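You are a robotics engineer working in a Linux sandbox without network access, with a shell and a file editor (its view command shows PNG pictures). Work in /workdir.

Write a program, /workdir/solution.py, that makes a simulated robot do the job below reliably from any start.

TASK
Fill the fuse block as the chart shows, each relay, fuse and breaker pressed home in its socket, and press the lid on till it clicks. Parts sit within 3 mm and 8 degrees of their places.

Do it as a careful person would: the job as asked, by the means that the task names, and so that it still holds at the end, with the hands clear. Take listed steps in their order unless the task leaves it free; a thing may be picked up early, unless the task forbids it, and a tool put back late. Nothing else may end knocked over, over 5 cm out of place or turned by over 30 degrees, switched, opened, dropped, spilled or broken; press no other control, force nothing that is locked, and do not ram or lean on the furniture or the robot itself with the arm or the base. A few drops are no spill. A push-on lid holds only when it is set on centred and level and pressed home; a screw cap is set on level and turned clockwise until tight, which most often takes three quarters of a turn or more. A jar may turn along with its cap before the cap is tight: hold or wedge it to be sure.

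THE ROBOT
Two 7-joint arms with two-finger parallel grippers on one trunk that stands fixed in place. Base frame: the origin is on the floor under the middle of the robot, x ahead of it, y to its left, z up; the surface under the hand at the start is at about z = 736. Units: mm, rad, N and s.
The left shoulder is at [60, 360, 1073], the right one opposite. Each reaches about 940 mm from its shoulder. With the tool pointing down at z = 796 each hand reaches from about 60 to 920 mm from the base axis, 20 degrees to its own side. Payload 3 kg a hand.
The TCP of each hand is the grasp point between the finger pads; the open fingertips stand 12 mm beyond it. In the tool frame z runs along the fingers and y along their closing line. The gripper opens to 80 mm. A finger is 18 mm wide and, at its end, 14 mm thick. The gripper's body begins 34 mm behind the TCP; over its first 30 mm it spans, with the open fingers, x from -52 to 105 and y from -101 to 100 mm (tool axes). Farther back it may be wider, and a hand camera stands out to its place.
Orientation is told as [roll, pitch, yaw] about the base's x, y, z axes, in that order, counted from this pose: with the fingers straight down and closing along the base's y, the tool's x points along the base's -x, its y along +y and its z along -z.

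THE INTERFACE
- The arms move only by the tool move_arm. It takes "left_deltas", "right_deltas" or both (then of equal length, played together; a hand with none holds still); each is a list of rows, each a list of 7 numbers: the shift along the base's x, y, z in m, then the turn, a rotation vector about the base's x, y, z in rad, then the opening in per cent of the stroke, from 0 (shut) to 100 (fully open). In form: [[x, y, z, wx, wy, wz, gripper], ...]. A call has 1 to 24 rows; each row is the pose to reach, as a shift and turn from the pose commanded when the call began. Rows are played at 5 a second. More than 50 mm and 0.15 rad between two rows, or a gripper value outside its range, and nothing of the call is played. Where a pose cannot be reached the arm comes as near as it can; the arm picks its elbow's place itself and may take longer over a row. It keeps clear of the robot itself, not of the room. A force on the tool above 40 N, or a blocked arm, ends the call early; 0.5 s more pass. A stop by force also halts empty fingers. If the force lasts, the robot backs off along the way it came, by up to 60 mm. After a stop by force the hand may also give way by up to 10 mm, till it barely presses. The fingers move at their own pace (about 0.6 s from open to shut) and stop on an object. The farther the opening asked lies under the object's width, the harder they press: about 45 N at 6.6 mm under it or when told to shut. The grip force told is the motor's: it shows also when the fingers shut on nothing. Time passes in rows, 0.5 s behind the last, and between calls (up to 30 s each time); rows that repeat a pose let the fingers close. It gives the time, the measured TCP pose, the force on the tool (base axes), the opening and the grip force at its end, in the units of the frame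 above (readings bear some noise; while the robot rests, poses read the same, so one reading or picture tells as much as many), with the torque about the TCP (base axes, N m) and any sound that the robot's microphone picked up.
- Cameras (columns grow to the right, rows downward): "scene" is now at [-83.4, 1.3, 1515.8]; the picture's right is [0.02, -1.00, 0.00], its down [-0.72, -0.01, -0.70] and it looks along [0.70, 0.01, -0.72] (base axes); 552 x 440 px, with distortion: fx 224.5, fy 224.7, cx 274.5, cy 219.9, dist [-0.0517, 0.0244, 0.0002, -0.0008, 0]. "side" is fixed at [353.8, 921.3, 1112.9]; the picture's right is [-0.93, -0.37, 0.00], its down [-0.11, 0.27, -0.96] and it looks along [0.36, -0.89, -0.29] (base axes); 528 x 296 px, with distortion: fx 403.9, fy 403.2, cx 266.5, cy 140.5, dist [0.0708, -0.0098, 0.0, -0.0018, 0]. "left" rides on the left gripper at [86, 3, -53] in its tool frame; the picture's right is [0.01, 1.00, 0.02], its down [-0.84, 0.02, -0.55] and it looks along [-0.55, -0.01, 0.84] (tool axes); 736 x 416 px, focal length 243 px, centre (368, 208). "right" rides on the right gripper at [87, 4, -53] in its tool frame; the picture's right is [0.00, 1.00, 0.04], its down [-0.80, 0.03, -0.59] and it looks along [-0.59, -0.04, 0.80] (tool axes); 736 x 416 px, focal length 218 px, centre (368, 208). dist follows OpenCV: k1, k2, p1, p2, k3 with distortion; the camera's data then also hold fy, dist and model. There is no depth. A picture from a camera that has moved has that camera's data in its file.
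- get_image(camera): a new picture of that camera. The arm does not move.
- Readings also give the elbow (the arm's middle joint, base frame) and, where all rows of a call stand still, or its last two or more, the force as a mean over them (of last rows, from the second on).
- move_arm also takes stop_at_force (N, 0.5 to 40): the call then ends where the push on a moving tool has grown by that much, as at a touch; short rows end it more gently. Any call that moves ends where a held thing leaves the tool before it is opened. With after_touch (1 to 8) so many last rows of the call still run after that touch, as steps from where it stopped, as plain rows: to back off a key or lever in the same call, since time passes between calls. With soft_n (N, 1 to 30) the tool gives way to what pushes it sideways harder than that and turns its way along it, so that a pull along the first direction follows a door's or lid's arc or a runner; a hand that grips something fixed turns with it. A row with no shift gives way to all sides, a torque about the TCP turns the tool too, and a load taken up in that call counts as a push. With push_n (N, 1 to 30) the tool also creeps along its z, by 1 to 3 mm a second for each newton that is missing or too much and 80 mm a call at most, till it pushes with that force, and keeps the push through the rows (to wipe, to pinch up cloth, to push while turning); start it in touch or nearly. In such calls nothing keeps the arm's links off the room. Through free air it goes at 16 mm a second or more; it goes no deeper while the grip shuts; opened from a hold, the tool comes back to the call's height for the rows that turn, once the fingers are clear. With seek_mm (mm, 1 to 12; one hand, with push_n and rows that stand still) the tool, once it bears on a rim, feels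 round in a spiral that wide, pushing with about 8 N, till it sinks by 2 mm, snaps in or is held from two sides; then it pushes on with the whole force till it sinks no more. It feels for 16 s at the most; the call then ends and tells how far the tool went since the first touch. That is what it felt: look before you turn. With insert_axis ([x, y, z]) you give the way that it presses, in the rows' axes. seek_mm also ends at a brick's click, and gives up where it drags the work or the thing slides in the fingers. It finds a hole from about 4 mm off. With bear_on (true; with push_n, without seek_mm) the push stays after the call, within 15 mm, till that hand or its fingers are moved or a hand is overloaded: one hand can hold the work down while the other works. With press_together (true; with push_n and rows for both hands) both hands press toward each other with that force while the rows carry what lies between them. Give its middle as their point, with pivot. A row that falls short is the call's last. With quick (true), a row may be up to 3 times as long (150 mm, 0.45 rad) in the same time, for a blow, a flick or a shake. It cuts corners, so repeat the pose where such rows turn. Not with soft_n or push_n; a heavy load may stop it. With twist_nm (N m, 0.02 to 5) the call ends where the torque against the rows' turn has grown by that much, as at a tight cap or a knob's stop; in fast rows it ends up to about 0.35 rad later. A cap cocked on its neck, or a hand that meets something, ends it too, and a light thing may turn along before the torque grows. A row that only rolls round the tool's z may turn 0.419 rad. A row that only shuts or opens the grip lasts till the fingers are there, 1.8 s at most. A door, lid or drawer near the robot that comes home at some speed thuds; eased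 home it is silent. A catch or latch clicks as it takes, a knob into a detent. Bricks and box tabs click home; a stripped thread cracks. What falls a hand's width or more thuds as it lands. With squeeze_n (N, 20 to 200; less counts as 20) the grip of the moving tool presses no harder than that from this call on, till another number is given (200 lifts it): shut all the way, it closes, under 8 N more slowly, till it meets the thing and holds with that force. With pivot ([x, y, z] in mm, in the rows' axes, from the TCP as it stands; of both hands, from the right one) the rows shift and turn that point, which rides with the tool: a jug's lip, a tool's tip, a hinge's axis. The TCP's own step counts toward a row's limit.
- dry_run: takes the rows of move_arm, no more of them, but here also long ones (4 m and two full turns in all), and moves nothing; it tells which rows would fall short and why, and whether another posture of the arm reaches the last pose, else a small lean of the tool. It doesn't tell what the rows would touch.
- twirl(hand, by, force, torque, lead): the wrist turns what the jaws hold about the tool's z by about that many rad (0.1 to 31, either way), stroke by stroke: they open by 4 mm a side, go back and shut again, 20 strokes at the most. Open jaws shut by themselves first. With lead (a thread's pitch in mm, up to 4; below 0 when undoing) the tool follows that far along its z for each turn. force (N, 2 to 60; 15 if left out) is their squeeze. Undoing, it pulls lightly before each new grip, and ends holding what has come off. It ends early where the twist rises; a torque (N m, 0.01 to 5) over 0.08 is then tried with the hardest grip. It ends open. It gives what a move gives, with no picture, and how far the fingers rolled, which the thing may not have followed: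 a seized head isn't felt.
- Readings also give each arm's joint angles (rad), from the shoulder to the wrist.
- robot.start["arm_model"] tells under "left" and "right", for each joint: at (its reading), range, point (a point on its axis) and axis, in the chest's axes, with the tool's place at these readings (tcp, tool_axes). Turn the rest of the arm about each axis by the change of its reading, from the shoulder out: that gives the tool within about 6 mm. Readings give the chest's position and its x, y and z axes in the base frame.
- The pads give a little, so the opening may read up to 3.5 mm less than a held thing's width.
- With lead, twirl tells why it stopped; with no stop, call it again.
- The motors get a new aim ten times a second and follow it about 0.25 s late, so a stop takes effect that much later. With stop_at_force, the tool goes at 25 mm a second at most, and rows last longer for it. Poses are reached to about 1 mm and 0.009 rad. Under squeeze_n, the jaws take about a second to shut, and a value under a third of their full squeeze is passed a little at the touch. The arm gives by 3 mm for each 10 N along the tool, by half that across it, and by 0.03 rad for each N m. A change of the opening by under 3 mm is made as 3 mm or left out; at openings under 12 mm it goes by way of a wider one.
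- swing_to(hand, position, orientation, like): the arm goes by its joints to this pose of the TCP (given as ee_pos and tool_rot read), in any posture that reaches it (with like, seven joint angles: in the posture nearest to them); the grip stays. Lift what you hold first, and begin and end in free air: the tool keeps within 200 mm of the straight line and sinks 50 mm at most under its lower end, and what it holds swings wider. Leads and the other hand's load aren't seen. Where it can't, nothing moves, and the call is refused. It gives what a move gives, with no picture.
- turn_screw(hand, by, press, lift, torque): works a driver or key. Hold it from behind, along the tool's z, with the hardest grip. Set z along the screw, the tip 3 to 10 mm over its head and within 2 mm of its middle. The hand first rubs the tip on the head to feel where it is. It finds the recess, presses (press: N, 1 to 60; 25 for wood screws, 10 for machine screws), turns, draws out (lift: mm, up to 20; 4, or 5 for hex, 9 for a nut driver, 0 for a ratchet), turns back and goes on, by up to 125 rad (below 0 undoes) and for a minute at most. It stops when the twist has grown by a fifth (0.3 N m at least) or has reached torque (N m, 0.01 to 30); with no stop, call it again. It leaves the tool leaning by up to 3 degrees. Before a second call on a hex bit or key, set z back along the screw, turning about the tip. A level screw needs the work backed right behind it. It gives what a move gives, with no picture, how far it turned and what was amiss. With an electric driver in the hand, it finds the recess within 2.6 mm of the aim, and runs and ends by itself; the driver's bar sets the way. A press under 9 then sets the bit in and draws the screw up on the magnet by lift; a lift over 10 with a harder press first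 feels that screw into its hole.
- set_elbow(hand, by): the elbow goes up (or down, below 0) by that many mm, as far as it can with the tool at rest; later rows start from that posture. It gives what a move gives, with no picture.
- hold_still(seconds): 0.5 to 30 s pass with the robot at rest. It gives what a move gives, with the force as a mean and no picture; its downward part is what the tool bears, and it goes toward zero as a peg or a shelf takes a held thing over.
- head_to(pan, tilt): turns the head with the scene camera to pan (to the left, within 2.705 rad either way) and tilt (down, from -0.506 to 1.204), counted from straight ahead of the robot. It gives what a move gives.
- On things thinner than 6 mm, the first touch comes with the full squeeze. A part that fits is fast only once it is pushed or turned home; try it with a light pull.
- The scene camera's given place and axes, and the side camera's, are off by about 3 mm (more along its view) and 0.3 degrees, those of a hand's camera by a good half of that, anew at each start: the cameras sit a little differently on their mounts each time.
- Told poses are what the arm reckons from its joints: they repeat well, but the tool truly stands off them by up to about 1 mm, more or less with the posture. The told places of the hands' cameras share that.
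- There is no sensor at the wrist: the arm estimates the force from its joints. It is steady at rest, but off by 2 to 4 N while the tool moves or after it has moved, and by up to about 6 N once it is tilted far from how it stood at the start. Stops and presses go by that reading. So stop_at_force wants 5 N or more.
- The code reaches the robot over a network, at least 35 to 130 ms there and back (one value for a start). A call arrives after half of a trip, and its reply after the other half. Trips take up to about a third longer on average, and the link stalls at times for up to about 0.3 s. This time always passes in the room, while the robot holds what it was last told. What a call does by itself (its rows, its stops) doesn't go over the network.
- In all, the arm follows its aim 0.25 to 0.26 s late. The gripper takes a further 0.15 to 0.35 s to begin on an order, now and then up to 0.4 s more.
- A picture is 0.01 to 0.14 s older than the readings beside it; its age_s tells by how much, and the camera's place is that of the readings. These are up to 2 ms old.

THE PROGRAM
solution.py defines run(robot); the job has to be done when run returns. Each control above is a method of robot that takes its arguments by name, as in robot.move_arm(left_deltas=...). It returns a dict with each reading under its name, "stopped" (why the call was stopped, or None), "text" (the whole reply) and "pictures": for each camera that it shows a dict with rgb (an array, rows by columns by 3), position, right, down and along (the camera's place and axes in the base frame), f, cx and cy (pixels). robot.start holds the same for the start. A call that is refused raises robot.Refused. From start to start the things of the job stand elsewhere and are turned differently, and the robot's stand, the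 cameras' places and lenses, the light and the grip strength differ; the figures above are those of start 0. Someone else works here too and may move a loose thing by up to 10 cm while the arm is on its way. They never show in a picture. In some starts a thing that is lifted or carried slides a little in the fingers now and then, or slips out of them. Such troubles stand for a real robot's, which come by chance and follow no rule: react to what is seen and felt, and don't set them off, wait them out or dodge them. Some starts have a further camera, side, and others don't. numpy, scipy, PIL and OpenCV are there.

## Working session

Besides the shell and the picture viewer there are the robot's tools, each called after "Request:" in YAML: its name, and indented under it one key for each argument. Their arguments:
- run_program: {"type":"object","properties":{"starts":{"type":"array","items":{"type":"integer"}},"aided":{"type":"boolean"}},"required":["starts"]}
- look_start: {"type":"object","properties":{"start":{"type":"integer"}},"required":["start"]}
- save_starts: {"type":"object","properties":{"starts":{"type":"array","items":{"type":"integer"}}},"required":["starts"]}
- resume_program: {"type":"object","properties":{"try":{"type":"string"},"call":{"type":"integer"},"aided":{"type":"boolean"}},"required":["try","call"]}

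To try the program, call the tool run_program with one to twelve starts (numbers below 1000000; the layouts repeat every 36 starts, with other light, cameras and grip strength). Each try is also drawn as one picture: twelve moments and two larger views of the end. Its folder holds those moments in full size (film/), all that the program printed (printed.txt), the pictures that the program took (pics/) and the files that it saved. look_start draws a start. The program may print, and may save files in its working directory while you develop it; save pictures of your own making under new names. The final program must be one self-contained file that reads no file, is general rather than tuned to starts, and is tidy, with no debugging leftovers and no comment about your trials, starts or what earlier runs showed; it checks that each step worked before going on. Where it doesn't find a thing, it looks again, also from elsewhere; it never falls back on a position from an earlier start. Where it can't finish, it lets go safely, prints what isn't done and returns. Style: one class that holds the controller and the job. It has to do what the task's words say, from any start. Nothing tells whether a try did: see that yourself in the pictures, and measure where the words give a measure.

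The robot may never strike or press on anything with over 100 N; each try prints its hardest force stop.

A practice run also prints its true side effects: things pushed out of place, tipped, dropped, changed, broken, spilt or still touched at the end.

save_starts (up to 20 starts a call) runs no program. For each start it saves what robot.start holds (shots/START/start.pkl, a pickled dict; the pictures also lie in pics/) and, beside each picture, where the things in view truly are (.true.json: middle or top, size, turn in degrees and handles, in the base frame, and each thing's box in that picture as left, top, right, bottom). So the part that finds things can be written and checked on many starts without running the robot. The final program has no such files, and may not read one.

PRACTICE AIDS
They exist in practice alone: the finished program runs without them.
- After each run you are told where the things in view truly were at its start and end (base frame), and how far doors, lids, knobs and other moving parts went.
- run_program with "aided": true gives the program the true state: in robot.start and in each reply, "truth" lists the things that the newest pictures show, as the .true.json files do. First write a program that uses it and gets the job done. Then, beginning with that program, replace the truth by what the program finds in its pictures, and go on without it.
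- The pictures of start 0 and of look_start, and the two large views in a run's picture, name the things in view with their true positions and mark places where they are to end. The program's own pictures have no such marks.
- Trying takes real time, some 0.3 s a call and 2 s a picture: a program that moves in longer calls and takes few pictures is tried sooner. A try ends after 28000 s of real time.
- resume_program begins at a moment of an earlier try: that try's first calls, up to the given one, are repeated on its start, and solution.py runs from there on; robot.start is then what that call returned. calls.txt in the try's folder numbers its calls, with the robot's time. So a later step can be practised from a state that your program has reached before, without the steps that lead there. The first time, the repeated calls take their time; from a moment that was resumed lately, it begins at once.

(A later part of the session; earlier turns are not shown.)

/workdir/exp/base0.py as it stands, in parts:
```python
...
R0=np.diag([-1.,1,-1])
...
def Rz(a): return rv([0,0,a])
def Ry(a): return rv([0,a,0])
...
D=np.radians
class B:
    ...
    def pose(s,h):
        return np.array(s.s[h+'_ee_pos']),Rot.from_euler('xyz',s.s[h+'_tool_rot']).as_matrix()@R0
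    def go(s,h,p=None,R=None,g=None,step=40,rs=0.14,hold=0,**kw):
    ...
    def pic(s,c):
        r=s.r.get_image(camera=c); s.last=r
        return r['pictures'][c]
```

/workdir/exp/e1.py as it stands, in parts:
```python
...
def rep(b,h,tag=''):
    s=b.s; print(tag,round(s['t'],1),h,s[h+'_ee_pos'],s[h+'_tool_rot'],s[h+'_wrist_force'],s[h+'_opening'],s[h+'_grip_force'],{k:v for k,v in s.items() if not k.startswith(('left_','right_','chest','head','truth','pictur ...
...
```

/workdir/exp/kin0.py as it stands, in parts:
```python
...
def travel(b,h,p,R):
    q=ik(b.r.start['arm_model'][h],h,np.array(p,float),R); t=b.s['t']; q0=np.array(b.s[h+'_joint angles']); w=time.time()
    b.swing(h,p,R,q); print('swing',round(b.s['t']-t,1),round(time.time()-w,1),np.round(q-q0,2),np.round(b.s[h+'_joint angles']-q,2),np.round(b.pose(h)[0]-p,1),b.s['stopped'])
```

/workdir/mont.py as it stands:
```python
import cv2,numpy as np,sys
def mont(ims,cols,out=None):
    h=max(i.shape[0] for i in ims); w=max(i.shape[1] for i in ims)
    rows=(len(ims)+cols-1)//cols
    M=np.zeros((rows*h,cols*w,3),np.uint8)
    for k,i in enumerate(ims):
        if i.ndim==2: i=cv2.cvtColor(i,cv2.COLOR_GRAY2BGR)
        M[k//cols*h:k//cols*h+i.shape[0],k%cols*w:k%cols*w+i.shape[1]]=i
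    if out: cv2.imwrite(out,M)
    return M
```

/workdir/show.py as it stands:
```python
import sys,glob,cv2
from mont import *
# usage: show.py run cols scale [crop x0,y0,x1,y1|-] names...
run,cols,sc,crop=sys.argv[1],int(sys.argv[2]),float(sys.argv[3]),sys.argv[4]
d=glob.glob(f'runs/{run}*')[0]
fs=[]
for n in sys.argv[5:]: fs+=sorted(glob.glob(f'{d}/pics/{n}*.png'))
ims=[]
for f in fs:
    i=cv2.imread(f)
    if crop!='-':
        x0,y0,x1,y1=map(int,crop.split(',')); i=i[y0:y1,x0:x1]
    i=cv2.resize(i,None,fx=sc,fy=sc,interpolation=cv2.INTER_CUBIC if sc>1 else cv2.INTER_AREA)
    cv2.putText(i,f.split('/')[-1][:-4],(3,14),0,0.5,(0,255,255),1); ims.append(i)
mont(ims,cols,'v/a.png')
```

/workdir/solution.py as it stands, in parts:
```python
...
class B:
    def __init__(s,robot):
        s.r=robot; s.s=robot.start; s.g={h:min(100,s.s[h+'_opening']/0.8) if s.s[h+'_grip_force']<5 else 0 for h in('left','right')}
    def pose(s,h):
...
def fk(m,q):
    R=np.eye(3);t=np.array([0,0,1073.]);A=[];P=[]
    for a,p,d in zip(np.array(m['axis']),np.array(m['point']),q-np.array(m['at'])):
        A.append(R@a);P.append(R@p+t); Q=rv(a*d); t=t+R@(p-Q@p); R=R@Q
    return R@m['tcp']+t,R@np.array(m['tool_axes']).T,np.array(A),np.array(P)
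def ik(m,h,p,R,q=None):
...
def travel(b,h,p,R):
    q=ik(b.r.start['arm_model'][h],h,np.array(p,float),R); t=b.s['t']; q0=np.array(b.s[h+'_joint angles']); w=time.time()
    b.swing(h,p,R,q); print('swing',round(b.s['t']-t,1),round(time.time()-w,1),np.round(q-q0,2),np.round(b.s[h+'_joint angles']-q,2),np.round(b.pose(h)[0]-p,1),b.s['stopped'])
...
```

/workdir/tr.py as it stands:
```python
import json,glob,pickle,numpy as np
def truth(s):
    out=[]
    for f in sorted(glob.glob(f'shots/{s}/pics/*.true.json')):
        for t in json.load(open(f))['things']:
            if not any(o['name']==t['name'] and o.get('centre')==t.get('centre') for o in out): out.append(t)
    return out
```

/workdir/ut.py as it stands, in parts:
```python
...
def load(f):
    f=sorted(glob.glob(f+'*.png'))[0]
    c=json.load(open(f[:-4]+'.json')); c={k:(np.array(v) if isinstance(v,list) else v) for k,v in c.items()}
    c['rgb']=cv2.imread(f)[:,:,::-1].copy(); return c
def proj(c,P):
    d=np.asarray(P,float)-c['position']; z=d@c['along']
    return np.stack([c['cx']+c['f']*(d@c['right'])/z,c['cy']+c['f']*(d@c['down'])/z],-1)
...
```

Request:
run_program:
  starts: [0]
  aided: true

```text
start 0: the program ran to its end; ended at 128 s after 97 calls; force stops 0; side effects: pdc lid is still touched; picture: runs/009_start0/film.png
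truly, at the start (base frame, mm): large relay middle [849.0, 274.0, 751.0], turned 176.0 degrees; large relay middle [568.0, 115.0, 751.0], turned -56.0 degrees; large relay middle [770.0, 231.0, 751.0], turned 131.0 degrees; small relay middle [699.0, 441.0, 744.0], turned 116.0 degrees; small relay middle [739.0, 359.0, 744.0], turned -18.0 degrees; small relay middle [466.0, 185.0, 744.0], turned 85.0 degrees; small relay middle [782.0, 147.0, 744.0], turned 6.0 degrees; red fuse middle [865.0, -140.0, 740.0], turned -23.0 degrees; green fuse middle [867.0, -44.0, 740.0], turned -108.0 degrees; blue fuse middle [711.0, -232.0, 740.0], turned 82.0 degrees; circuit breaker middle [737.0, -300.0, 742.0], turned 92.0 degrees; yellow fuse middle [737.0, -347.0, 740.0], turned 24.0 degrees; orange fuse middle [819.0, -212.0, 740.0], turned 112.0 degrees; green fuse middle [503.0, -218.0, 740.0], turned 0.0 degrees; circuit breaker middle [556.0, -29.0, 742.0], turned -178.0 degrees; fuse block lid middle [866.0, -378.0, 766.0], turned 63.0 degrees
truly, at the end (base frame, mm): large relay middle [849.0, 274.0, 751.0], turned 176.0 degrees; large relay middle [700.0, 81.0, 788.0], turned 88.0 degrees; large relay middle [648.0, 90.0, 799.0], turned 178.0 degrees; small relay middle [699.0, 441.0, 744.0], turned 116.0 degrees; small relay middle [739.0, 359.0, 744.0], turned -18.0 degrees; small relay middle [466.0, 185.0, 744.0], turned 85.0 degrees; small relay middle [782.0, 147.0, 744.0], turned 6.0 degrees; red fuse middle [865.0, -140.0, 740.0], turned -23.0 degrees; green fuse middle [867.0, -44.0, 740.0], turned -108.0 degrees; blue fuse middle [711.0, -232.0, 740.0], turned 82.0 degrees; circuit breaker middle [737.0, -300.0, 742.0], turned 92.0 degrees; yellow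 fuse middle [737.0, -347.0, 740.0], turned 24.0 degrees; orange fuse middle [790.0, -192.0, 740.0], turned 113.0 degrees; green fuse middle [503.0, -218.0, 740.0], turned 0.0 degrees; circuit breaker middle [556.0, -29.0, 742.0], turned -178.0 degrees; fuse block lid middle [866.0, -380.0, 865.0], turned 63.0 degrees
82.5] [-0.005, -0.961, -1.569] [-1.2, 1.2, -2.8] 29.3 44.9 {}
I shut 59.3 right [479.0, -16.0, 896.0] [0.786, 0.002, -0.005] [-1.5, 0.9, -3.7] 28.5 44.8 {}
 59.3 left [479.6, -3.3, 883.0] [-0.007, -0.96, -1.569] [0.2, -0.1, -1.0] 29.3 44.3 {}
G open 60.5 right [479.0, -15.7, 895.8] [0.787, 0.002, -0.005] [-1.0, 2.2, -4.2] 28.5 44.6 {}
home would be [654.35297667  82.12119374 804.09      ]
over 70.7 right [653.3, 81.5, 818.3] [0.0, -0.002, 1.53] [-0.1, 0.6, -0.2] 28.5 44.8 {}
 84.7 right [647.6, 89.0, 815.0] [-0.004, -0.004, 1.539] [-1.5, -1.3, 7.8] 28.5 45.4 {'the right tool went since the first touch': [-6.4, 6.8, -0.1]}
[([849.0, 274.0, 751.0], 176.0, 90), ([700.0, 81.0, 788.0], 88.0, 0), ([648.0, 90.0, 799.0], 178.0, 0)]
swing 3.1 1.6 [-0.66 -1.06  0.11  1.38 -0.1  -0.32  1.01] [ 0.01 -0.   -0.01  0.   -0.   -0.   -0.  ] [-0.1 -0.4 -0.1] None
swing 5.0 2.8 [ 0.11  0.94  0.01 -1.11 -0.01 -0.18 -3.18] [-0.    0.    0.    0.   -0.01  0.   -0.  ] [-0.3  0.2 -0.4] None
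 98.3 right [822.3, -208.4, 758.4] [0.003, 0.351, -2.962] [1.9, 1.6, 2.4] 0.0 30.2 {}
[([819.0, -211.0, 740.0], 112.0, 87)]
 99.6 right [793.3, -188.9, 758.3] [0.003, 0.353, -2.962] [1.0, 0.9, 2.3] 0.0 30.4 {}
[([790.0, -192.0, 740.0], 113.0, 87)]
swing 4.8 2.4 [-0.25 -0.06 -0.01 -0.19  0.06  0.6   3.01] [ 0.02 -0.   -0.02  0.    0.01 -0.   -0.01] [-0.2  0.2 -0.3] None
swing 5.2 2.4 [-0.01  0.02  0.01 -0.03 -0.01 -0.08 -3.13] [-0.01  0.    0.01  0.   -0.01  0.    0.  ] [-0.1 -0.5 -0.2] None
STOP stopped in row 8 (right hand): the force on the tool changed by as much as was asked; the commanded pose now lies on the row's line, as far along as the tool got
lid top 115.2 right [819.7, -377.9, 794.8] [-0.002, 0.349, 3.137] [0.6, 0.8, 0.6] 0.0 30.4 {}
 115.9 right [820.0, -377.9, 794.7] [-0.002, 0.35, 3.136] [-1.4, 0.7, 6.8] 0.0 30.9 {}
 117.0 right [820.8, -406.9, 794.7] [-0.002, 0.352, 3.136] [1.8, 1.9, 6.4] 0.0 30.1 {}
[([867.0, -406.0, 766.0], 64.0, 0)]
 118.2 right [820.4, -378.9, 794.7] [0.0, 0.352, 3.135] [0.7, -1.4, 6.6] 0.0 30.2 {}
[([866.0, -379.0, 766.0], 63.0, 0)]
swing 3.2 1.7 [-0.05  0.18  0.   -0.41  0.4   0.48  1.74] [-0.   -0.    0.01  0.01 -0.01 -0.01  0.  ] [-0.1  0.5  0.1] None
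 125.0 right [865.7, -378.4, 797.9] [-0.002, -0.351, 1.098] [0.0, 1.4, -0.8] 39.9 0.0 {}
 126.1 right [865.8, -378.4, 798.0] [-0.004, -0.351, 1.098] [-0.1, 1.7, -1.1] 14.4 45.1 {}
 127.7 right [865.8, -379.3, 897.6] [-0.001, -0.35, 1.098] [-0.1, 1.6, -3.0] 14.4 45.5 {}
[([866.0, -380.0, 865.0], 63.0, 0)]
```

```bash
cd /workdir; head -36 runs/009*/printed.txt | grep -E 'swing|STOP|heard|went|shut|^\['| cut -c1-260;  ls runs/009*/pics/*.png | xargs -n1 basename | tr '\n' ' '; tail -3 runs/009*/calls.txt
```

```text
swing 6.0 3.1 [ 0.25  0.54 -0.1  -0.19 -0.14 -0.19 -3.87] [-0.04  0.    0.05 -0.   -0.02  0.    0.01] [-0.  -0.5 -0.4] None
shut 9.7 left [568.3, 113.4, 752.3] [0.002, -0.174, 2.171] [1.3, -2.1, -0.2] 29.3 45.3 {}
swing 3.7 3.6 [ 0.13 -0.19 -0.03  0.28  1.88 -0.03  1.02] [-0.05  0.    0.05 -0.   -0.   -0.01 -0.  ] [ 0.3 -0.3  0.3] None
I shut 21.1 right [481.0, -16.2, 896.0] [0.791, 0.002, 0.004] [-1.4, 1.9, -4.4] 28.5 44.7 {}
STOP stopped in row 4 (right hand): it sank and bears again, or is held from two sides; the commanded pose is now the measured one
 36.3 right [701.1, 80.8, 804.0] [-0.004, 0.005, -0.033] [0.6, -0.5, 0.6] 28.5 44.8 {'the right tool went since the first touch': [0.4, 0.5, -8.6], 'heard': 'snap'}
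[([849.0, 274.0, 751.0], 176.0, 90), ([700.0, 81.0, 788.0], 88.0, 0), ([770.0, 231.0, 751.0], 131.0, 90)]
swing 3.5 1.9 [-0.65 -1.26  0.22  1.72 -0.21 -0.48 -0.48] [ 0.01 -0.   -0.01  0.    0.   -0.    0.  ] [-0.2  0.   0.2] None
swing 2.6 1.5 [ 0.38  0.95 -0.31 -1.12  0.04  0.05 -0.8 ] [ 0.01  0.   -0.01 -0.    0.    0.   -0.  ] [ 0.2 -0.2  0.1] None
shut 48.5 left [768.4, 233.1, 751.3] [-0.003, -0.178, -0.848] [-1.3, 0.1, 1.6] 29.3 44.5 {}
swing 3.0 2.5 [ 0.37 -0.47  0.04  0.71  1.54  0.11 -1.68] [-0.02 -0.    0.02  0.   -0.01 -0.    0.  ] [-0.7  0.4  0.4] None
I shut 59.3 right [479.0, -16.0, 896.0] [0.786, 0.002, -0.005] [-1.5, 0.9, -3.7] 28.5 44.8 {}
 84.7 right [647.6, 89.0, 815.0] [-0.004, -0.004, 1.539] [-1.5, -1.3, 7.8] 28.5 45.4 {'the right tool went since the first touch': [-6.4, 6.8, -0.1]}
[([849.0, 274.0, 751.0], 176.0, 90), ([700.0, 81.0, 788.0], 88.0, 0), ([648.0, 90.0, 799.0], 178.0, 0)]
swing 3.1 1.6 [-0.66 -1.06  0.11  1.38 -0.1  -0.32  1.01] [ 0.01 -0.   -0.01  0.   -0.   -0.   -0.  ] [-0.1 -0.4 -0.1] None
swing 5.0 2.8 [ 0.11  0.94  0.01 -1.11 -0.01 -0.18 -3.18] [-0.    0.    0.    0.   -0.01  0.   -0.  ] [-0.3  0.2 -0.4] None
[([819.0, -211.0, 740.0], 112.0, 87)]
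[([790.0, -192.0, 740.0], 113.0, 87)]
000_left.png 000_right.png 000_scene.png 000_side.png 004_left.png 007_left.png 011_left.png 014_right.png 016_left.png 018_right.png 019_left.png 023_left.png 025_left.png 026_right.png 034_right.png 039_right.png 044_left.png 047_left.png 051_left.png 054_right.png 056_left.png 059_right.png 060_left.png 063_left.png 065_left.png 066_right.png 074_right.png 079_right.png 084_right.png 086_right.png 089_right.png 093_right.png 096_right.png 106_right.png 109_right.png 113_right.png 115_scene.png 116_side.png 95 127.7 s move_arm
96 127.7 s get_image
97 127.8 s get_image
```

```bash
cd /workdir; python3 show.py 009 3 0.87 - 004 011 039 044 084 093 096 106 109
cat exp/base0.py exp/kin0.py exp/e1.py - > solution.py <<'E'
def run(robot):
    b=B(robot);h='right'
    def tr(n): print([(x['centre'],x['yaw'],x['tilt'],x['foot_top_z']) for x in b.s['truth'] if n in x['name']])
    lid=[x for x in b.s['truth'] if 'lid' in x['name']][0]; c=np.array(lid['centre'])
    R=Rz(D(lid['yaw']))@Ry(D(-20))@R0
    travel(b,h,[c[0]-20,c[1],860],R); b.go(h,[*c[:2],830],R,g=40); b.go(h,[*c[:2],797],R,step=10); b.go(h,g=0); rep(b,h)
    b.go(h,b.pose(h)[0]+Z*100,step=20)
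    R=Rz(D(88))@Ry(D(-20))@R0; P=np.array([697.5,3.1,797+44])
    travel(b,h,P+Z*56,R);tr('lid');b.pic(h);b.pic('left');b.pic('scene')
    for e in((0,0),(2,0),(0,2),(-3,0),(0,-3),(5,0)):
        b.go(h,P+[*e,5],R,step=20);b.go(h,P+[*e,-4],R,step=3); print(e,np.round(b.pose(h)[0]-P,1),b.s[h+'_wrist_force'],b.s.get('heard'));tr('lid');b.go(h,b.pose(h)[0]+Z*10)
    b.go(h,P+[1,1,3],R)
    b.go(h,hold=3,push_n=28,seek_mm=4,insert_axis=[0,0,-1]);rep(b,h);tr('lid')
    b.go(h,b.pose(h)[0]-Z*16,step=3);rep(b,h);tr('lid')
    b.go(h,b.pose(h)[0]+Z*19,step=3);rep(b,h);tr('lid')
    b.go(h,g=40);b.go(h,b.pose(h)[0]+Z*100);b.pic(h);b.pic('left');b.pic('side');tr('lid')
E
```

```text
(no output)
```

View /workdir/v/a.png

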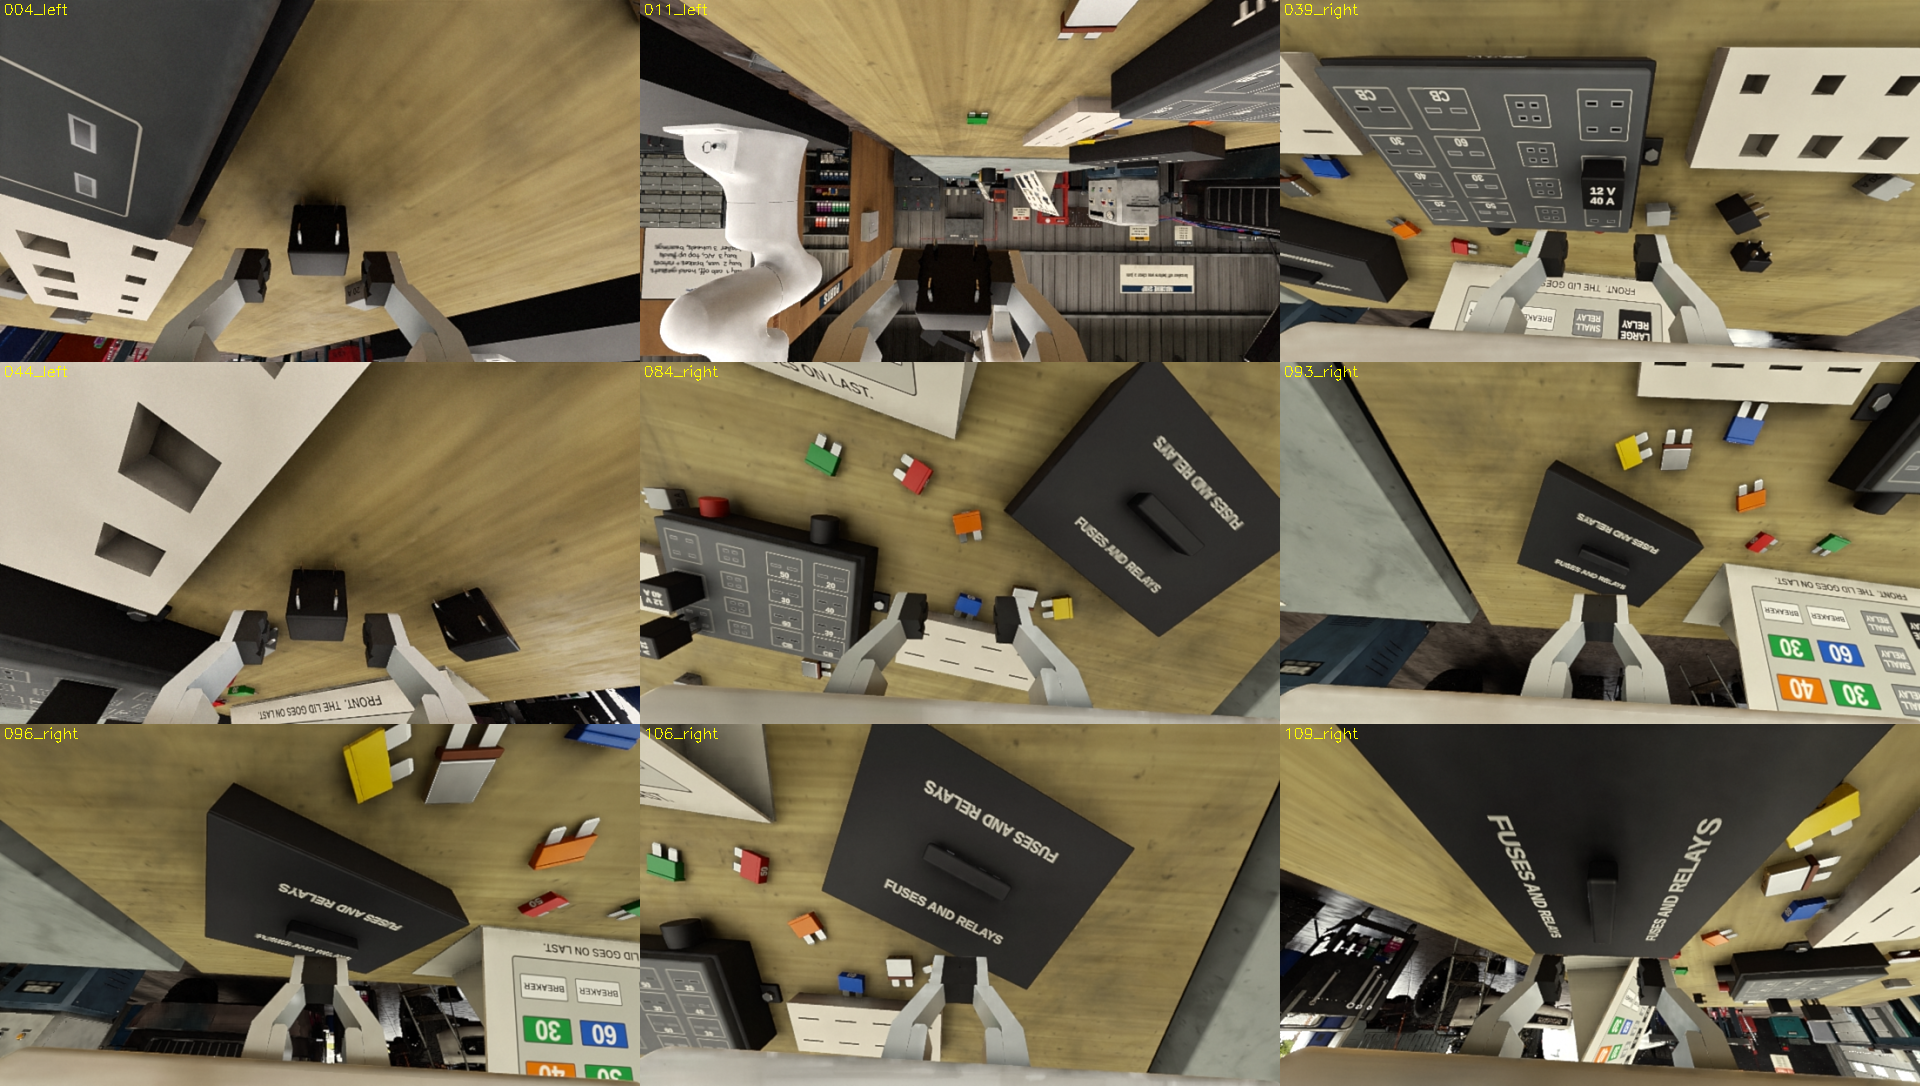

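Request:
run_program:
  starts: [0]
  aided: true

```text
start 0: the program ran to its end; ended at 44 s after 36 calls; force stops 0; side effects: none; picture: runs/010_start0/film.png
truly, at the start (base frame, mm): large relay middle [849.0, 274.0, 751.0], turned 176.0 degrees; large relay middle [568.0, 115.0, 751.0], turned -56.0 degrees; large relay middle [770.0, 231.0, 751.0], turned 131.0 degrees; small relay middle [699.0, 441.0, 744.0], turned 116.0 degrees; small relay middle [739.0, 359.0, 744.0], turned -18.0 degrees; small relay middle [466.0, 185.0, 744.0], turned 85.0 degrees; small relay middle [782.0, 147.0, 744.0], turned 6.0 degrees; red fuse middle [865.0, -140.0, 740.0], turned -23.0 degrees; green fuse middle [867.0, -44.0, 740.0], turned -108.0 degrees; blue fuse middle [711.0, -232.0, 740.0], turned 82.0 degrees; circuit breaker middle [737.0, -300.0, 742.0], turned 92.0 degrees; yellow fuse middle [737.0, -347.0, 740.0], turned 24.0 degrees; orange fuse middle [819.0, -212.0, 740.0], turned 112.0 degrees; green fuse middle [503.0, -218.0, 740.0], turned 0.0 degrees; circuit breaker middle [556.0, -29.0, 742.0], turned -178.0 degrees; fuse block lid middle [866.0, -378.0, 766.0], turned 63.0 degrees
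truly, at the end (base frame, mm): large relay middle [849.0, 274.0, 751.0], turned 176.0 degrees; large relay middle [568.0, 115.0, 751.0], turned -56.0 degrees; large relay middle [770.0, 231.0, 751.0], turned 131.0 degrees; small relay middle [699.0, 441.0, 744.0], turned 116.0 degrees; small relay middle [739.0, 359.0, 744.0], turned -18.0 degrees; small relay middle [466.0, 185.0, 744.0], turned 85.0 degrees; small relay middle [782.0, 147.0, 744.0], turned 6.0 degrees; red fuse middle [865.0, -140.0, 740.0], turned -23.0 degrees; green fuse middle [867.0, -44.0, 740.0], turned -108.0 degrees; blue fuse middle [711.0, -232.0, 740.0], turned 82.0 degrees; circuit breaker middle [737.0, -300.0, 742.0], turned 92.0 degrees; yellow fuse middle [737.0, -347.0, 740.0], turned 24.0 degrees; orange fuse middle [819.0, -212.0, 740.0], turned 112.0 degrees; green fuse middle [503.0, -218.0, 740.0], turned 0.0 degrees; circuit breaker middle [556.0, -29.0, 742.0], turned -178.0 degrees; fuse block lid middle [698.0, 3.0, 800.0], turned 88.0 degrees
swing 3.1 1.6 [-0.27  1.02 -0.06 -1.18  0.39  0.06 -1.67] [-0.01 -0.    0.01  0.   -0.02 -0.    0.01] [ 0.2 -0.6  0. ] None
 7.0 right [865.9, -377.8, 797.0] [0.003, -0.354, 1.098] [0.7, 0.8, -2.2] 14.4 45.0 {}
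swing 2.4 2.4 [ 0.56 -0.31 -0.03  0.54  0.09 -0.26 -0.01] [-0.  0. -0. -0. -0. -0.  0.] [ 0.9 -1.2 -0.4] None
[([698.0, 1.0, 865.0], 88.0, 0, [835.0, 896.0])]
(0, 0) [-0.1  0.6 -4.1] [-0.2, 3.3, -2.9] None
[([697.0, 3.0, 806.0], 88.0, 0, [776.0, 835.0])]
(2, 0) [ 1.1  0.6 -4.1] [-2.3, 2.6, -3.7] None
[([698.0, 3.0, 806.0], 88.0, 0, [775.0, 836.0])]
(0, 2) [-0.1  2.  -3.4] [0.5, 1.1, -4.1] None
[([697.0, 4.0, 806.0], 88.0, 1, [776.0, 837.0])]
(-3, 0) [-2.1  0.5 -3.1] [2.2, 2.8, -0.9] None
[([696.0, 3.0, 807.0], 88.0, 1, [776.0, 838.0])]
(0, -3) [ 0.7 -2.9 -2.2] [0.7, -0.8, 1.0] None
[([698.0, 0.0, 808.0], 88.0, 1, [776.0, 839.0])]
(5, 0) [ 5.5  0.6 -1.5] [0.0, 1.1, 1.5] None
[([703.0, 3.0, 809.0], 88.0, 1, [778.0, 839.0])]
STOP stopped in row 4 (right hand): it sank and bears again, or is held from two sides; the commanded pose is now the measured one
 36.5 right [697.9, 3.9, 831.6] [0.0, -0.344, 1.534] [-4.3, 0.2, -2.5] 14.4 44.6 {'the right tool went since the first touch': [-0.5, -0.1, -1.1], 'heard': 'snap'}
[([698.0, 3.0, 800.0], 88.0, 0, [771.0, 830.0])]
 38.2 right [697.9, 3.9, 831.6] [-0.002, -0.344, 1.534] [-15.7, -5.1, 25.0] 14.4 45.1 {}
[([698.0, 3.0, 800.0], 88.0, 0, [771.0, 830.0])]
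 40.1 right [697.9, 3.9, 831.6] [0.0, -0.344, 1.534] [-2.6, 0.7, -10.6] 14.4 45.2 {}
[([698.0, 3.0, 800.0], 88.0, 0, [771.0, 830.0])]
[([698.0, 3.0, 800.0], 88.0, 0, [771.0, 830.0])]
```

Request:
save_starts:
  starts: [36,72,1001,500023]

```text
shots/36: start.pkl, pics/000_scene.true.json, pics/000_right.true.json, pics/000_left.true.json, pics/000_side.true.json
shots/72: start.pkl, pics/000_scene.true.json, pics/000_right.true.json, pics/000_left.true.json, pics/000_side.true.json
shots/1001: start.pkl, pics/000_scene.true.json, pics/000_right.true.json, pics/000_left.true.json, pics/000_side.true.json
shots/500023: start.pkl, pics/000_scene.true.json, pics/000_right.true.json, pics/000_left.true.json, pics/000_side.true.json
```

```bash
cd /workdir; python3 -c "
from tr import *
for s in (0,36,72,29,1001,19,500023):
    st=pickle.load(open(f'shots/{s}/start.pkl','rb'))
    print(s,s%36,list(st['pictures']),st['left_ee_pos'],[(t['centre'],t['yaw']) for t in truth(s) if 'lid' in t['name'] or 'red' in t['name']])
import glob
P=[];A=[]
for f in glob.glob('shots/*/start.pkl'):
    st=pickle.load(open(f,'rb'))
    for h in('left','right'):
        p=st['pictures'][h];P.append(np.r_[(p['position']-st[h+'_ee_pos'])*[-1,1,-1],p['along']*[-1,1,-1],p['right'][[0,2]],p['f'],'dist' in p,st[h+'_tool_rot']])
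print(np.min(P,0).round(2),np.max(P,0).round(2))
"
```

```text
0 0 ['scene', 'right', 'left', 'side'] [539.0, 197.5, 1060.6] [([865.0, -140.0, 740.0], -23.0), ([866.0, -378.0, 766.0], 63.0)]
36 0 ['scene', 'right', 'left', 'side'] [609.7, 208.8, 1031.2] [([865.0, -140.0, 740.0], -23.0), ([866.0, -378.0, 766.0], 63.0)]
72 0 ['scene', 'right', 'left', 'side'] [577.4, 219.1, 990.0] [([865.0, -140.0, 740.0], -23.0), ([866.0, -378.0, 766.0], 63.0)]
29 29 ['scene', 'right', 'left', 'side'] [488.6, 421.5, 1093.6] [([574.0, -156.0, 746.0], 67.0), ([770.0, -53.0, 771.0], 93.0)]
1001 29 ['scene', 'right', 'left', 'side'] [565.4, 402.1, 1050.5] [([574.0, -156.0, 746.0], 67.0), ([770.0, -53.0, 771.0], 93.0)]
19 19 ['scene', 'right', 'left', 'side'] [588.8, 273.9, 1050.0] [([765.0, 16.0, 745.0], 136.0), ([683.0, -343.0, 767.0], -90.0)]
500023 19 ['scene', 'right', 'left', 'side'] [495.8, 150.0, 1040.6] [([765.0, 16.0, 745.0], 136.0), ([683.0, -343.0, 767.0], -90.0)]
[ 8.100e+01 -6.100e+00 -5.630e+01 -6.300e-01 -7.000e-02  7.800e-01
 -1.200e-01 -1.100e-01  1.954e+02  0.000e+00 -0.000e+00 -0.000e+00
 -0.000e+00] [ 9.390e+01  5.500e+00 -4.730e+01 -4.900e-01  7.000e-02  8.700e-01
  1.200e-01  8.000e-02  2.446e+02  0.000e+00  0.000e+00  0.000e+00
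  0.000e+00]
```

```bash
cd /workdir; mkdir -p src data; cat > src/00_head.py <<'E'
"""Fill a fuse block as its chart shows, then press the lid on.

The loose parts lie on their sides. One hand picks a part up by its edges and offers it to the
other, which takes it from the top and presses it into its socket until it snaps. Lengths are in
mm and angles in rad; a pose is a 4 x 4 matrix in the base frame.
"""
from itertools import product
from types import SimpleNamespace as Record

import cv2
import numpy as np
from scipy import ndimage
from scipy.optimize import least_squares, linear_sum_assignment
from scipy.spatial.transform import Rotation

HANDS = ("left", "right")
OTHER = {"left": "right", "right": "left"}
SIDE = {"left": 1, "right": -1}
DEG = np.pi / 180
UP = np.array([0.0, 0.0, 1.0])
TOOL_DOWN = np.diag([-1.0, 1.0, -1.0, 1.0])
STROKE = 80.0
FINGERTIP = 12.0
ROUGH_TABLE_HEIGHT = 738.0
E
cat > src/10_geom.py <<'E'


def shift(x=0.0, y=0.0, z=0.0):
    """Translation; arrays give a stack of poses."""
    offset = np.stack(np.broadcast_arrays(x, y, z), -1)
    pose = np.tile(np.eye(4), offset.shape[:-1] + (1, 1))
    pose[..., :3, 3] = offset
    return pose


def turn(x=0.0, y=0.0, z=0.0):
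    """Rotation by a rotation vector; arrays give a stack of poses."""
    vector = np.stack(np.broadcast_arrays(x, y, z), -1)
    pose = np.tile(np.eye(4), vector.shape[:-1] + (1, 1))
    matrices = Rotation.from_rotvec(vector.reshape(-1, 3)).as_matrix()
    pose[..., :3, :3] = matrices.reshape(vector.shape + (3,))
    return pose


def inverse(pose):
    return np.linalg.inv(pose)


def apply(pose, points):
    """Points (n, 3) of a pose's own frame, in the outer frame."""
    return points @ np.swapaxes(pose[..., :3, :3], -1, -2) + pose[..., None, :3, 3]


def place(pose):
    return pose[..., :3, 3]


def length(vectors):
    return np.linalg.norm(vectors, axis=-1)


def rotation_between(start, goal):
    relative = goal[..., :3, :3] @ np.swapaxes(start[..., :3, :3], -1, -2)
    return Rotation.from_matrix(relative).as_rotvec()


def heading(vector):
    return np.arctan2(vector[..., 1], vector[..., 0])


def grid(*axes):
    """All combinations of the axes' values, one flat array for each axis."""
    return [values.ravel() for values in np.meshgrid(*axes, indexing="ij")]


def corners(low, high):
    return np.array(list(product(*zip(low, high))), float)


def project(view, points):
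    """Pixel coordinates of points; what lies behind the camera lands far outside."""
    local = (points - place(view.camera)) @ view.camera[:3, :3]
    return view.centre + view.focal * local[..., :2] / np.maximum(local[..., 2:], 1e-3)


def sample(image, pixels, interpolation=cv2.INTER_LINEAR):
    """Values of an image at a two-dimensional array of pixel coordinates."""
    return cv2.remap(image, pixels.astype(np.float32), None, interpolation)
E
cat > src/30_motion.py <<'E'

    # ------------------------------------------------------------------ kinematics

    def pose(self, hand):
        """The tool's measured pose, corrected for the offset between the arms."""
        attitude = np.eye(4)
        attitude[:3, :3] = Rotation.from_euler("xyz", self.state[hand + "_tool_rot"]).as_matrix()
        return shift(*(self.state[hand + "_ee_pos"] + self.arm_offset[hand])) @ attitude @ TOOL_DOWN

    def joints(self, hand):
        return np.array(self.state[hand + "_joint angles"])

    def opening(self, hand):
        return self.state[hand + "_opening"]

    def shoulder(self, hand):
        return apply(self.chest, np.array(self.arms[hand]["point"]))[0]

    def forward(self, hand, joints):
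        """Tool poses, joint axes and joint points for a stack of joint angles."""
        arm = self.arms[hand]
        frame = np.tile(self.chest, (len(joints), 1, 1))
        axes, points = [], []
        for axis, point, angle in zip(arm["axis"], np.array(arm["point"]), (joints - arm["at"]).T):
            axes.append(frame[:, :3, :3] @ axis)
            points.append(frame[:, :3, :3] @ point + place(frame))
            step = turn(*np.outer(axis, angle))
            step[:, :3, 3] = point - step[:, :3, :3] @ point
            frame = frame @ step
        tool = shift(*arm["tcp"])
        tool[:3, :3] = np.transpose(arm["tool_axes"])
        return frame @ tool, np.stack(axes, 1), np.stack(points, 1)

    def solve(self, hand, goals, seeds=None, margin=0.12):
        """Elbow-up joint angles for a stack of poses, and which of them are reached."""
        low, high = np.transpose(self.arms[hand]["range"]) + [[margin], [-margin]]
        low[3] = 0.55 + margin
        low[2], high[2] = -0.9, 0.9
        if seeds is None:
            bearing = heading(place(goals) - self.shoulder(hand))
            yaw = np.arctan2(-goals[:, 0, 1] - goals[:, 1, 0], goals[:, 1, 1] - goals[:, 0, 0])
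            gap = (low[6] + high[6]) / 2 - np.pi
            joints = np.tile([0.0, 0.3, 0.0, 1.9, 0.0, 0.9, 0.0], (len(goals), 1))
            joints[:, 0] = -SIDE[hand] * bearing
            joints[:, 6] = (SIDE[hand] * (yaw - bearing) - gap) % (2 * np.pi) + gap
        else:
            joints = np.broadcast_to(seeds, (len(goals), 7))
        for step in range(30):
            poses, axes, points = self.forward(hand, joints)
            error = np.hstack([(place(goals) - place(poses)) / 300, rotation_between(poses, goals)])
            reached = np.abs(error).max(1) < 1e-3
            settling = seeds is None and step < 12
            if reached.all() and not settling:
                break
            levers = np.cross(axes, place(poses)[:, None] - points) / 300
            columns = np.concatenate([levers, axes], 2)
            pull = joints * [0, 0, -0.4 * settling, 0, 0, 0, 0]
            free = np.ones(joints.shape, bool)
            for _ in range(2):
                active = columns * free[..., None]
                jacobian = np.swapaxes(active, 1, 2)
                rest = error[..., None] - jacobian @ pull[..., None]
                weights = np.linalg.solve(jacobian @ active + 3e-4 * np.eye(6), rest)
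                change = pull + (active @ weights)[..., 0]
                free = ~((joints >= high) & (change > 0) | (joints <= low) & (change < 0))
            change /= np.maximum(1, np.abs(change).max(1, keepdims=True) / 0.4)
            joints = np.clip(joints + change, low, high)
        return joints, reached

    # ------------------------------------------------------------------ motion

    def move(self, hand, goal=None, opening=None, step=45.0, rest=0, **options):
        """Go straight to a pose, so many mm a row. Returns whether nothing stopped the move."""
        if opening is not None:
            self.asked_opening[hand] = float(np.clip(opening, 0, STROKE))
        while True:
            start = self.pose(hand)
            end = start if goal is None else goal
            way, twist = place(end) - place(start), rotation_between(start, end)
            count = int(max(length(way) / step, length(twist) / 0.14)) + 1
            shares = [*np.arange(1, count + 1) / count, *[1.0] * rest]
            percent = 100 * self.asked_opening[hand] / STROKE
            rows = [np.r_[way * share / 1000, twist * share, percent].tolist() for share in shares]
            self.state = self.robot.move_arm(**{hand + "_deltas": rows[:24]}, **options)
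            if self.state["stopped"] or any("out of reach" in key for key in self.state):
                return False
            if count <= 24:
                return True

    def swing(self, hand, goal, joints):
        """Go by the joints to a pose in the given posture."""
        angles = Rotation.from_matrix((goal @ TOOL_DOWN)[:3, :3]).as_euler("xyz")
        try:
            self.state = self.robot.swing_to(
                hand=hand, position=(place(goal) - self.arm_offset[hand]).tolist(),
                orientation=angles.tolist(), like=joints.tolist())
        except self.robot.Refused:
            return False
        return not self.state["stopped"]
E
cat > exp/collect_mid.py <<'E'
import pickle
class Job:
    def __init__(self, robot):
        self.robot = robot
        self.state = robot.start
        self.arms = robot.start["arm_model"]
        self.chest = shift(*robot.start["chest position"])
        self.chest[:3, :3] = np.transpose(robot.start["chest axes"])
        self.asked_opening = dict.fromkeys(HANDS, STROKE)
        self.arm_offset = {hand: np.zeros(3) for hand in HANDS}
E
cat > exp/collect_end.py <<'E'
def run(robot):
    j=Job(robot); log=[]; truth={}
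    def note(r):
        for t in r['truth']: truth[(t['name'],tuple(t['centre']))]=t
    note(robot.start)
    def go(h,T):
        q,ok=j.solve(h,T.reshape(-1,4,4)); cost=np.abs(q-j.joints(h)).max(1)+100*~ok; k=cost.argmin()
        if not ok[k]: print('no ik'); return False
        r=j.swing(h,T.reshape(-1,4,4)[k],q[k])
        if not r: print('swing failed',j.state['stopped'])
        return r
    def shot(h,tag):
        r=robot.get_image(camera=h); note(r); p=dict(r['pictures'][h]); p['rgb']=cv2.imencode('.png',p['rgb'])[1]
        log.append((tag,h,{k:v for k,v in j.state.items() if k not in('pictures','truth','text')},p,r['truth']))
    park=lambda h:go(h,shift(380,SIDE[h]*430,980)@TOOL_DOWN)
    park('right')
    for h in HANDS:
        for x,y in((520,450),(790,450),(760,130),(520,130)):
            go(h,shift(x,SIDE[h]*y,950)@turn(y=10*DEG)@TOOL_DOWN); j.state=robot.hold_still(seconds=.5); shot(h,'survey')
        tz=np.median([t['foot_top_z'][0] for t in truth.values()])
        todo=[t for t in truth.values() if (t['centre'][1]>0)==(h=='left') and 'lid' not in t['name']]
        while todo:
            t=min(todo,key=lambda t:length(t['centre']-place(j.pose(h)))); todo.remove(t)
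            T=shift(*t['centre'][:2],tz+100)@turn(z=np.arange(0,360,15)*DEG)@shift(45,0,0)@TOOL_DOWN
            if go(h,T): shot(h,('close',t))
        park(h)
    pickle.dump((log,list(truth.values()),j.arms),open('data.pkl','wb'))
E
cat src/00_head.py src/10_geom.py exp/collect_mid.py src/30_motion.py exp/collect_end.py > solution.py
```

```text
(no output)
```

Request:
run_program:
  starts: [3,16,19,23]
  aided: true

```text
start 3: the program ran to its end; ended at 60 s after 57 calls; force stops 0; side effects: none; picture: runs/012_start3/film.png
truly, at the start (base frame, mm): large relay middle [490.0, 155.0, 763.0], turned -107.0 degrees; large relay middle [503.0, 22.0, 763.0], turned -165.0 degrees; large relay middle [519.0, 335.0, 763.0], turned 63.0 degrees; small relay middle [661.0, 452.0, 756.0], turned -64.0 degrees; small relay middle [748.0, 64.0, 756.0], turned -177.0 degrees; small relay middle [745.0, 128.0, 756.0], turned -113.0 degrees; small relay middle [822.0, -52.0, 756.0], turned -28.0 degrees; red fuse middle [722.0, -255.0, 752.0], turned -174.0 degrees; green fuse middle [723.0, -149.0, 752.0], turned 85.0 degrees; blue fuse middle [656.0, -384.0, 752.0], turned -9.0 degrees; circuit breaker middle [753.0, -17.0, 754.0], turned -35.0 degrees; yellow fuse middle [812.0, -183.0, 752.0], turned -85.0 degrees; orange fuse middle [668.0, -255.0, 752.0], turned -38.0 degrees; green fuse middle [787.0, -313.0, 752.0], turned 2.0 degrees; circuit breaker middle [632.0, -152.0, 759.0], turned 176.0 degrees; fuse block lid middle [367.0, -149.0, 778.0], turned 69.0 degrees
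truly, at the end (base frame, mm): large relay middle [490.0, 155.0, 763.0], turned -107.0 degrees; large relay middle [503.0, 22.0, 763.0], turned -165.0 degrees; large relay middle [519.0, 335.0, 763.0], turned 63.0 degrees; small relay middle [661.0, 452.0, 756.0], turned -64.0 degrees; small relay middle [748.0, 64.0, 756.0], turned -177.0 degrees; small relay middle [745.0, 128.0, 756.0], turned -113.0 degrees; small relay middle [822.0, -52.0, 756.0], turned -28.0 degrees; red fuse middle [722.0, -255.0, 752.0], turned -174.0 degrees; green fuse middle [723.0, -149.0, 752.0], turned 85.0 degrees; blue fuse middle [656.0, -384.0, 752.0], turned -9.0 degrees; circuit breaker middle [753.0, -17.0, 754.0], turned -35.0 degrees; yellow fuse middle [812.0, -183.0, 752.0], turned -85.0 degrees; orange fuse middle [668.0, -255.0, 752.0], turned -38.0 degrees; green fuse middle [787.0, -313.0, 752.0], turned 2.0 degrees; circuit breaker middle [632.0, -152.0, 759.0], turned 176.0 degrees; fuse block lid middle [367.0, -149.0, 778.0], turned 69.0 degrees

start 16: the program ran to its end; ended at 58 s after 53 calls; force stops 0; side effects: none; picture: runs/012_start16/film.png
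truly, at the start (base frame, mm): large relay middle [426.0, 346.0, 759.0], turned 22.0 degrees; large relay middle [721.0, 349.0, 759.0], turned -163.0 degrees; large relay middle [807.0, 171.0, 759.0], turned 109.0 degrees; small relay middle [386.0, 401.0, 753.0], turned 1.0 degrees; small relay middle [552.0, 513.0, 753.0], turned -69.0 degrees; small relay middle [549.0, 63.0, 753.0], turned -127.0 degrees; small relay middle [578.0, -4.0, 753.0], turned -50.0 degrees; red fuse middle [488.0, 58.0, 749.0], turned -139.0 degrees; green fuse middle [668.0, 240.0, 750.0], turned -79.0 degrees; blue fuse middle [848.0, -33.0, 749.0], turned -3.0 degrees; circuit breaker middle [527.0, 167.0, 750.0], turned -140.0 degrees; yellow fuse middle [862.0, 43.0, 749.0], turned -28.0 degrees; orange fuse middle [781.0, -295.0, 749.0], turned 21.0 degrees; green fuse middle [590.0, -187.0, 749.0], turned -108.0 degrees; circuit breaker middle [826.0, 105.0, 750.0], turned 4.0 degrees; fuse block lid middle [916.0, -184.0, 774.0], turned 8.0 degrees
truly, at the end (base frame, mm): large relay middle [426.0, 346.0, 759.0], turned 22.0 degrees; large relay middle [721.0, 349.0, 759.0], turned -163.0 degrees; large relay middle [807.0, 171.0, 759.0], turned 109.0 degrees; small relay middle [386.0, 401.0, 753.0], turned 1.0 degrees; small relay middle [552.0, 513.0, 753.0], turned -69.0 degrees; small relay middle [549.0, 63.0, 753.0], turned -127.0 degrees; small relay middle [578.0, -4.0, 753.0], turned -50.0 degrees; red fuse middle [488.0, 58.0, 749.0], turned -139.0 degrees; green fuse middle [668.0, 240.0, 750.0], turned -79.0 degrees; blue fuse middle [848.0, -33.0, 749.0], turned -3.0 degrees; circuit breaker middle [527.0, 167.0, 750.0], turned -140.0 degrees; yellow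 fuse middle [862.0, 43.0, 749.0], turned -28.0 degrees; orange fuse middle [781.0, -295.0, 749.0], turned 21.0 degrees; green fuse middle [590.0, -187.0, 749.0], turned -108.0 degrees; circuit breaker middle [826.0, 105.0, 750.0], turned 4.0 degrees; fuse block lid middle [952.0, -244.0, 774.0], turned 8.0 degrees
no ik
no ik

start 19: the program ran to its end; ended at 61 s after 55 calls; force stops 0; side effects: none; picture: runs/012_start19/film.png
truly, at the start (base frame, mm): large relay middle [342.0, 298.0, 754.0], turned 121.0 degrees; large relay middle [699.0, 338.0, 754.0], turned -157.0 degrees; large relay middle [514.0, 141.0, 754.0], turned 100.0 degrees; small relay middle [491.0, 41.0, 748.0], turned 55.0 degrees; small relay middle [581.0, 149.0, 748.0], turned -140.0 degrees; small relay middle [711.0, 188.0, 748.0], turned 129.0 degrees; small relay middle [470.0, 201.0, 748.0], turned -174.0 degrees; red fuse middle [765.0, 16.0, 745.0], turned 136.0 degrees; green fuse middle [763.0, 96.0, 745.0], turned 122.0 degrees; blue fuse middle [887.0, -253.0, 745.0], turned -174.0 degrees; circuit breaker middle [446.0, -250.0, 746.0], turned -178.0 degrees; yellow fuse middle [832.0, -146.0, 745.0], turned -70.0 degrees; orange fuse middle [461.0, -95.0, 745.0], turned -104.0 degrees; green fuse middle [433.0, 55.0, 745.0], turned 162.0 degrees; circuit breaker middle [510.0, -116.0, 746.0], turned -22.0 degrees; fuse block lid middle [683.0, -343.0, 767.0], turned -90.0 degrees
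truly, at the end (base frame, mm): large relay middle [342.0, 298.0, 754.0], turned 121.0 degrees; large relay middle [699.0, 338.0, 754.0], turned -157.0 degrees; large relay middle [514.0, 141.0, 754.0], turned 100.0 degrees; small relay middle [491.0, 41.0, 748.0], turned 55.0 degrees; small relay middle [581.0, 149.0, 748.0], turned -140.0 degrees; small relay middle [711.0, 188.0, 748.0], turned 129.0 degrees; small relay middle [470.0, 201.0, 748.0], turned -174.0 degrees; red fuse middle [765.0, 16.0, 745.0], turned 136.0 degrees; green fuse middle [763.0, 96.0, 745.0], turned 122.0 degrees; blue fuse middle [887.0, -253.0, 745.0], turned -174.0 degrees; circuit breaker middle [446.0, -250.0, 746.0], turned -178.0 degrees; yellow fuse middle [832.0, -146.0, 745.0], turned -70.0 degrees; orange fuse middle [461.0, -95.0, 745.0], turned -104.0 degrees; green fuse middle [433.0, 55.0, 745.0], turned 162.0 degrees; circuit breaker middle [510.0, -116.0, 746.0], turned -22.0 degrees; fuse block lid middle [683.0, -343.0, 767.0], turned -90.0 degrees
no ik

start 23: the program ran to its end; ended at 66 s after 55 calls; force stops 0; side effects: none; picture: runs/012_start23/film.png
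truly, at the start (base frame, mm): large relay middle [822.0, 130.0, 761.0], turned 24.0 degrees; large relay middle [520.0, 473.0, 761.0], turned -166.0 degrees; large relay middle [879.0, 83.0, 761.0], turned 99.0 degrees; small relay middle [681.0, 205.0, 759.0], turned -89.0 degrees; small relay middle [544.0, 336.0, 754.0], turned 9.0 degrees; small relay middle [905.0, 292.0, 754.0], turned -88.0 degrees; small relay middle [794.0, 242.0, 754.0], turned -20.0 degrees; red fuse middle [567.0, 65.0, 751.0], turned -153.0 degrees; green fuse middle [490.0, 157.0, 751.0], turned 60.0 degrees; blue fuse middle [568.0, 10.0, 751.0], turned -74.0 degrees; circuit breaker middle [498.0, 46.0, 752.0], turned 5.0 degrees; yellow fuse middle [810.0, 4.0, 751.0], turned 87.0 degrees; orange fuse middle [792.0, 68.0, 751.0], turned 116.0 degrees; green fuse middle [563.0, 166.0, 751.0], turned 78.0 degrees; circuit breaker middle [432.0, -2.0, 752.0], turned -10.0 degrees; fuse block lid middle [848.0, -257.0, 775.0], turned 34.0 degrees
truly, at the end (base frame, mm): large relay middle [822.0, 130.0, 761.0], turned 24.0 degrees; large relay middle [520.0, 473.0, 761.0], turned -166.0 degrees; large relay middle [879.0, 83.0, 761.0], turned 99.0 degrees; small relay middle [681.0, 205.0, 759.0], turned -89.0 degrees; small relay middle [544.0, 336.0, 754.0], turned 9.0 degrees; small relay middle [905.0, 292.0, 754.0], turned -88.0 degrees; small relay middle [794.0, 242.0, 754.0], turned -20.0 degrees; red fuse middle [567.0, 65.0, 751.0], turned -153.0 degrees; green fuse middle [490.0, 157.0, 751.0], turned 60.0 degrees; blue fuse middle [568.0, 10.0, 751.0], turned -74.0 degrees; circuit breaker middle [498.0, 46.0, 752.0], turned 5.0 degrees; yellow fuse middle [810.0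, 4.0, 751.0], turned 87.0 degrees; orange fuse middle [792.0, 68.0, 751.0], turned 116.0 degrees; green fuse middle [563.0, 166.0, 751.0], turned 78.0 degrees; circuit breaker middle [432.0, -2.0, 752.0], turned -10.0 degrees; fuse block lid middle [848.0, -257.0, 775.0], turned 34.0 degrees
no ik
```

```bash
cd /workdir; ls -d runs/*
```

```text
runs/003_start0
runs/004_start0
runs/005_start0
runs/006_start0
runs/007_start0
runs/008_start0
runs/009_start0
runs/010_start0
runs/012_start16
runs/012_start19
runs/012_start23
runs/012_start3
```

```bash
cd /workdir; cat > ds.py <<'E'
import pickle,glob,cv2,numpy as np
from mont import mont
def load(s):
    log,truth,arms=pickle.load(open(f'data/{s}.pkl','rb'))
    for e in log: e[3]['rgb']=cv2.imdecode(e[3]['rgb'],1)
    return log,truth,arms
E
for s in 3 16 19 23; do cp runs/012_start$s/data.pkl data/$s.pkl; done
python3 -c "
from ds import *
from ut import proj
log,_,_=load(23)
a=mont([cv2.resize(e[3]['rgb'][:,:,::-1],(480,271),interpolation=cv2.INTER_AREA) for e in log if e[0]=='survey'],4)
ims=[]
for s in(3,16,19,23):
    for e in load(s)[0]:
        if e[0]=='survey': continue
        u,v=proj(e[3],e[0][1]['centre']); ims.append(cv2.resize(cv2.getRectSubPix(e[3]['rgb'],(96,96),(float(u),float(v)))[:,:,::-1],(192,192),interpolation=cv2.INTER_CUBIC))
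cv2.imwrite('v/a.png',np.vstack([a,mont(ims,10)]))"
```

```text
(no output)
```

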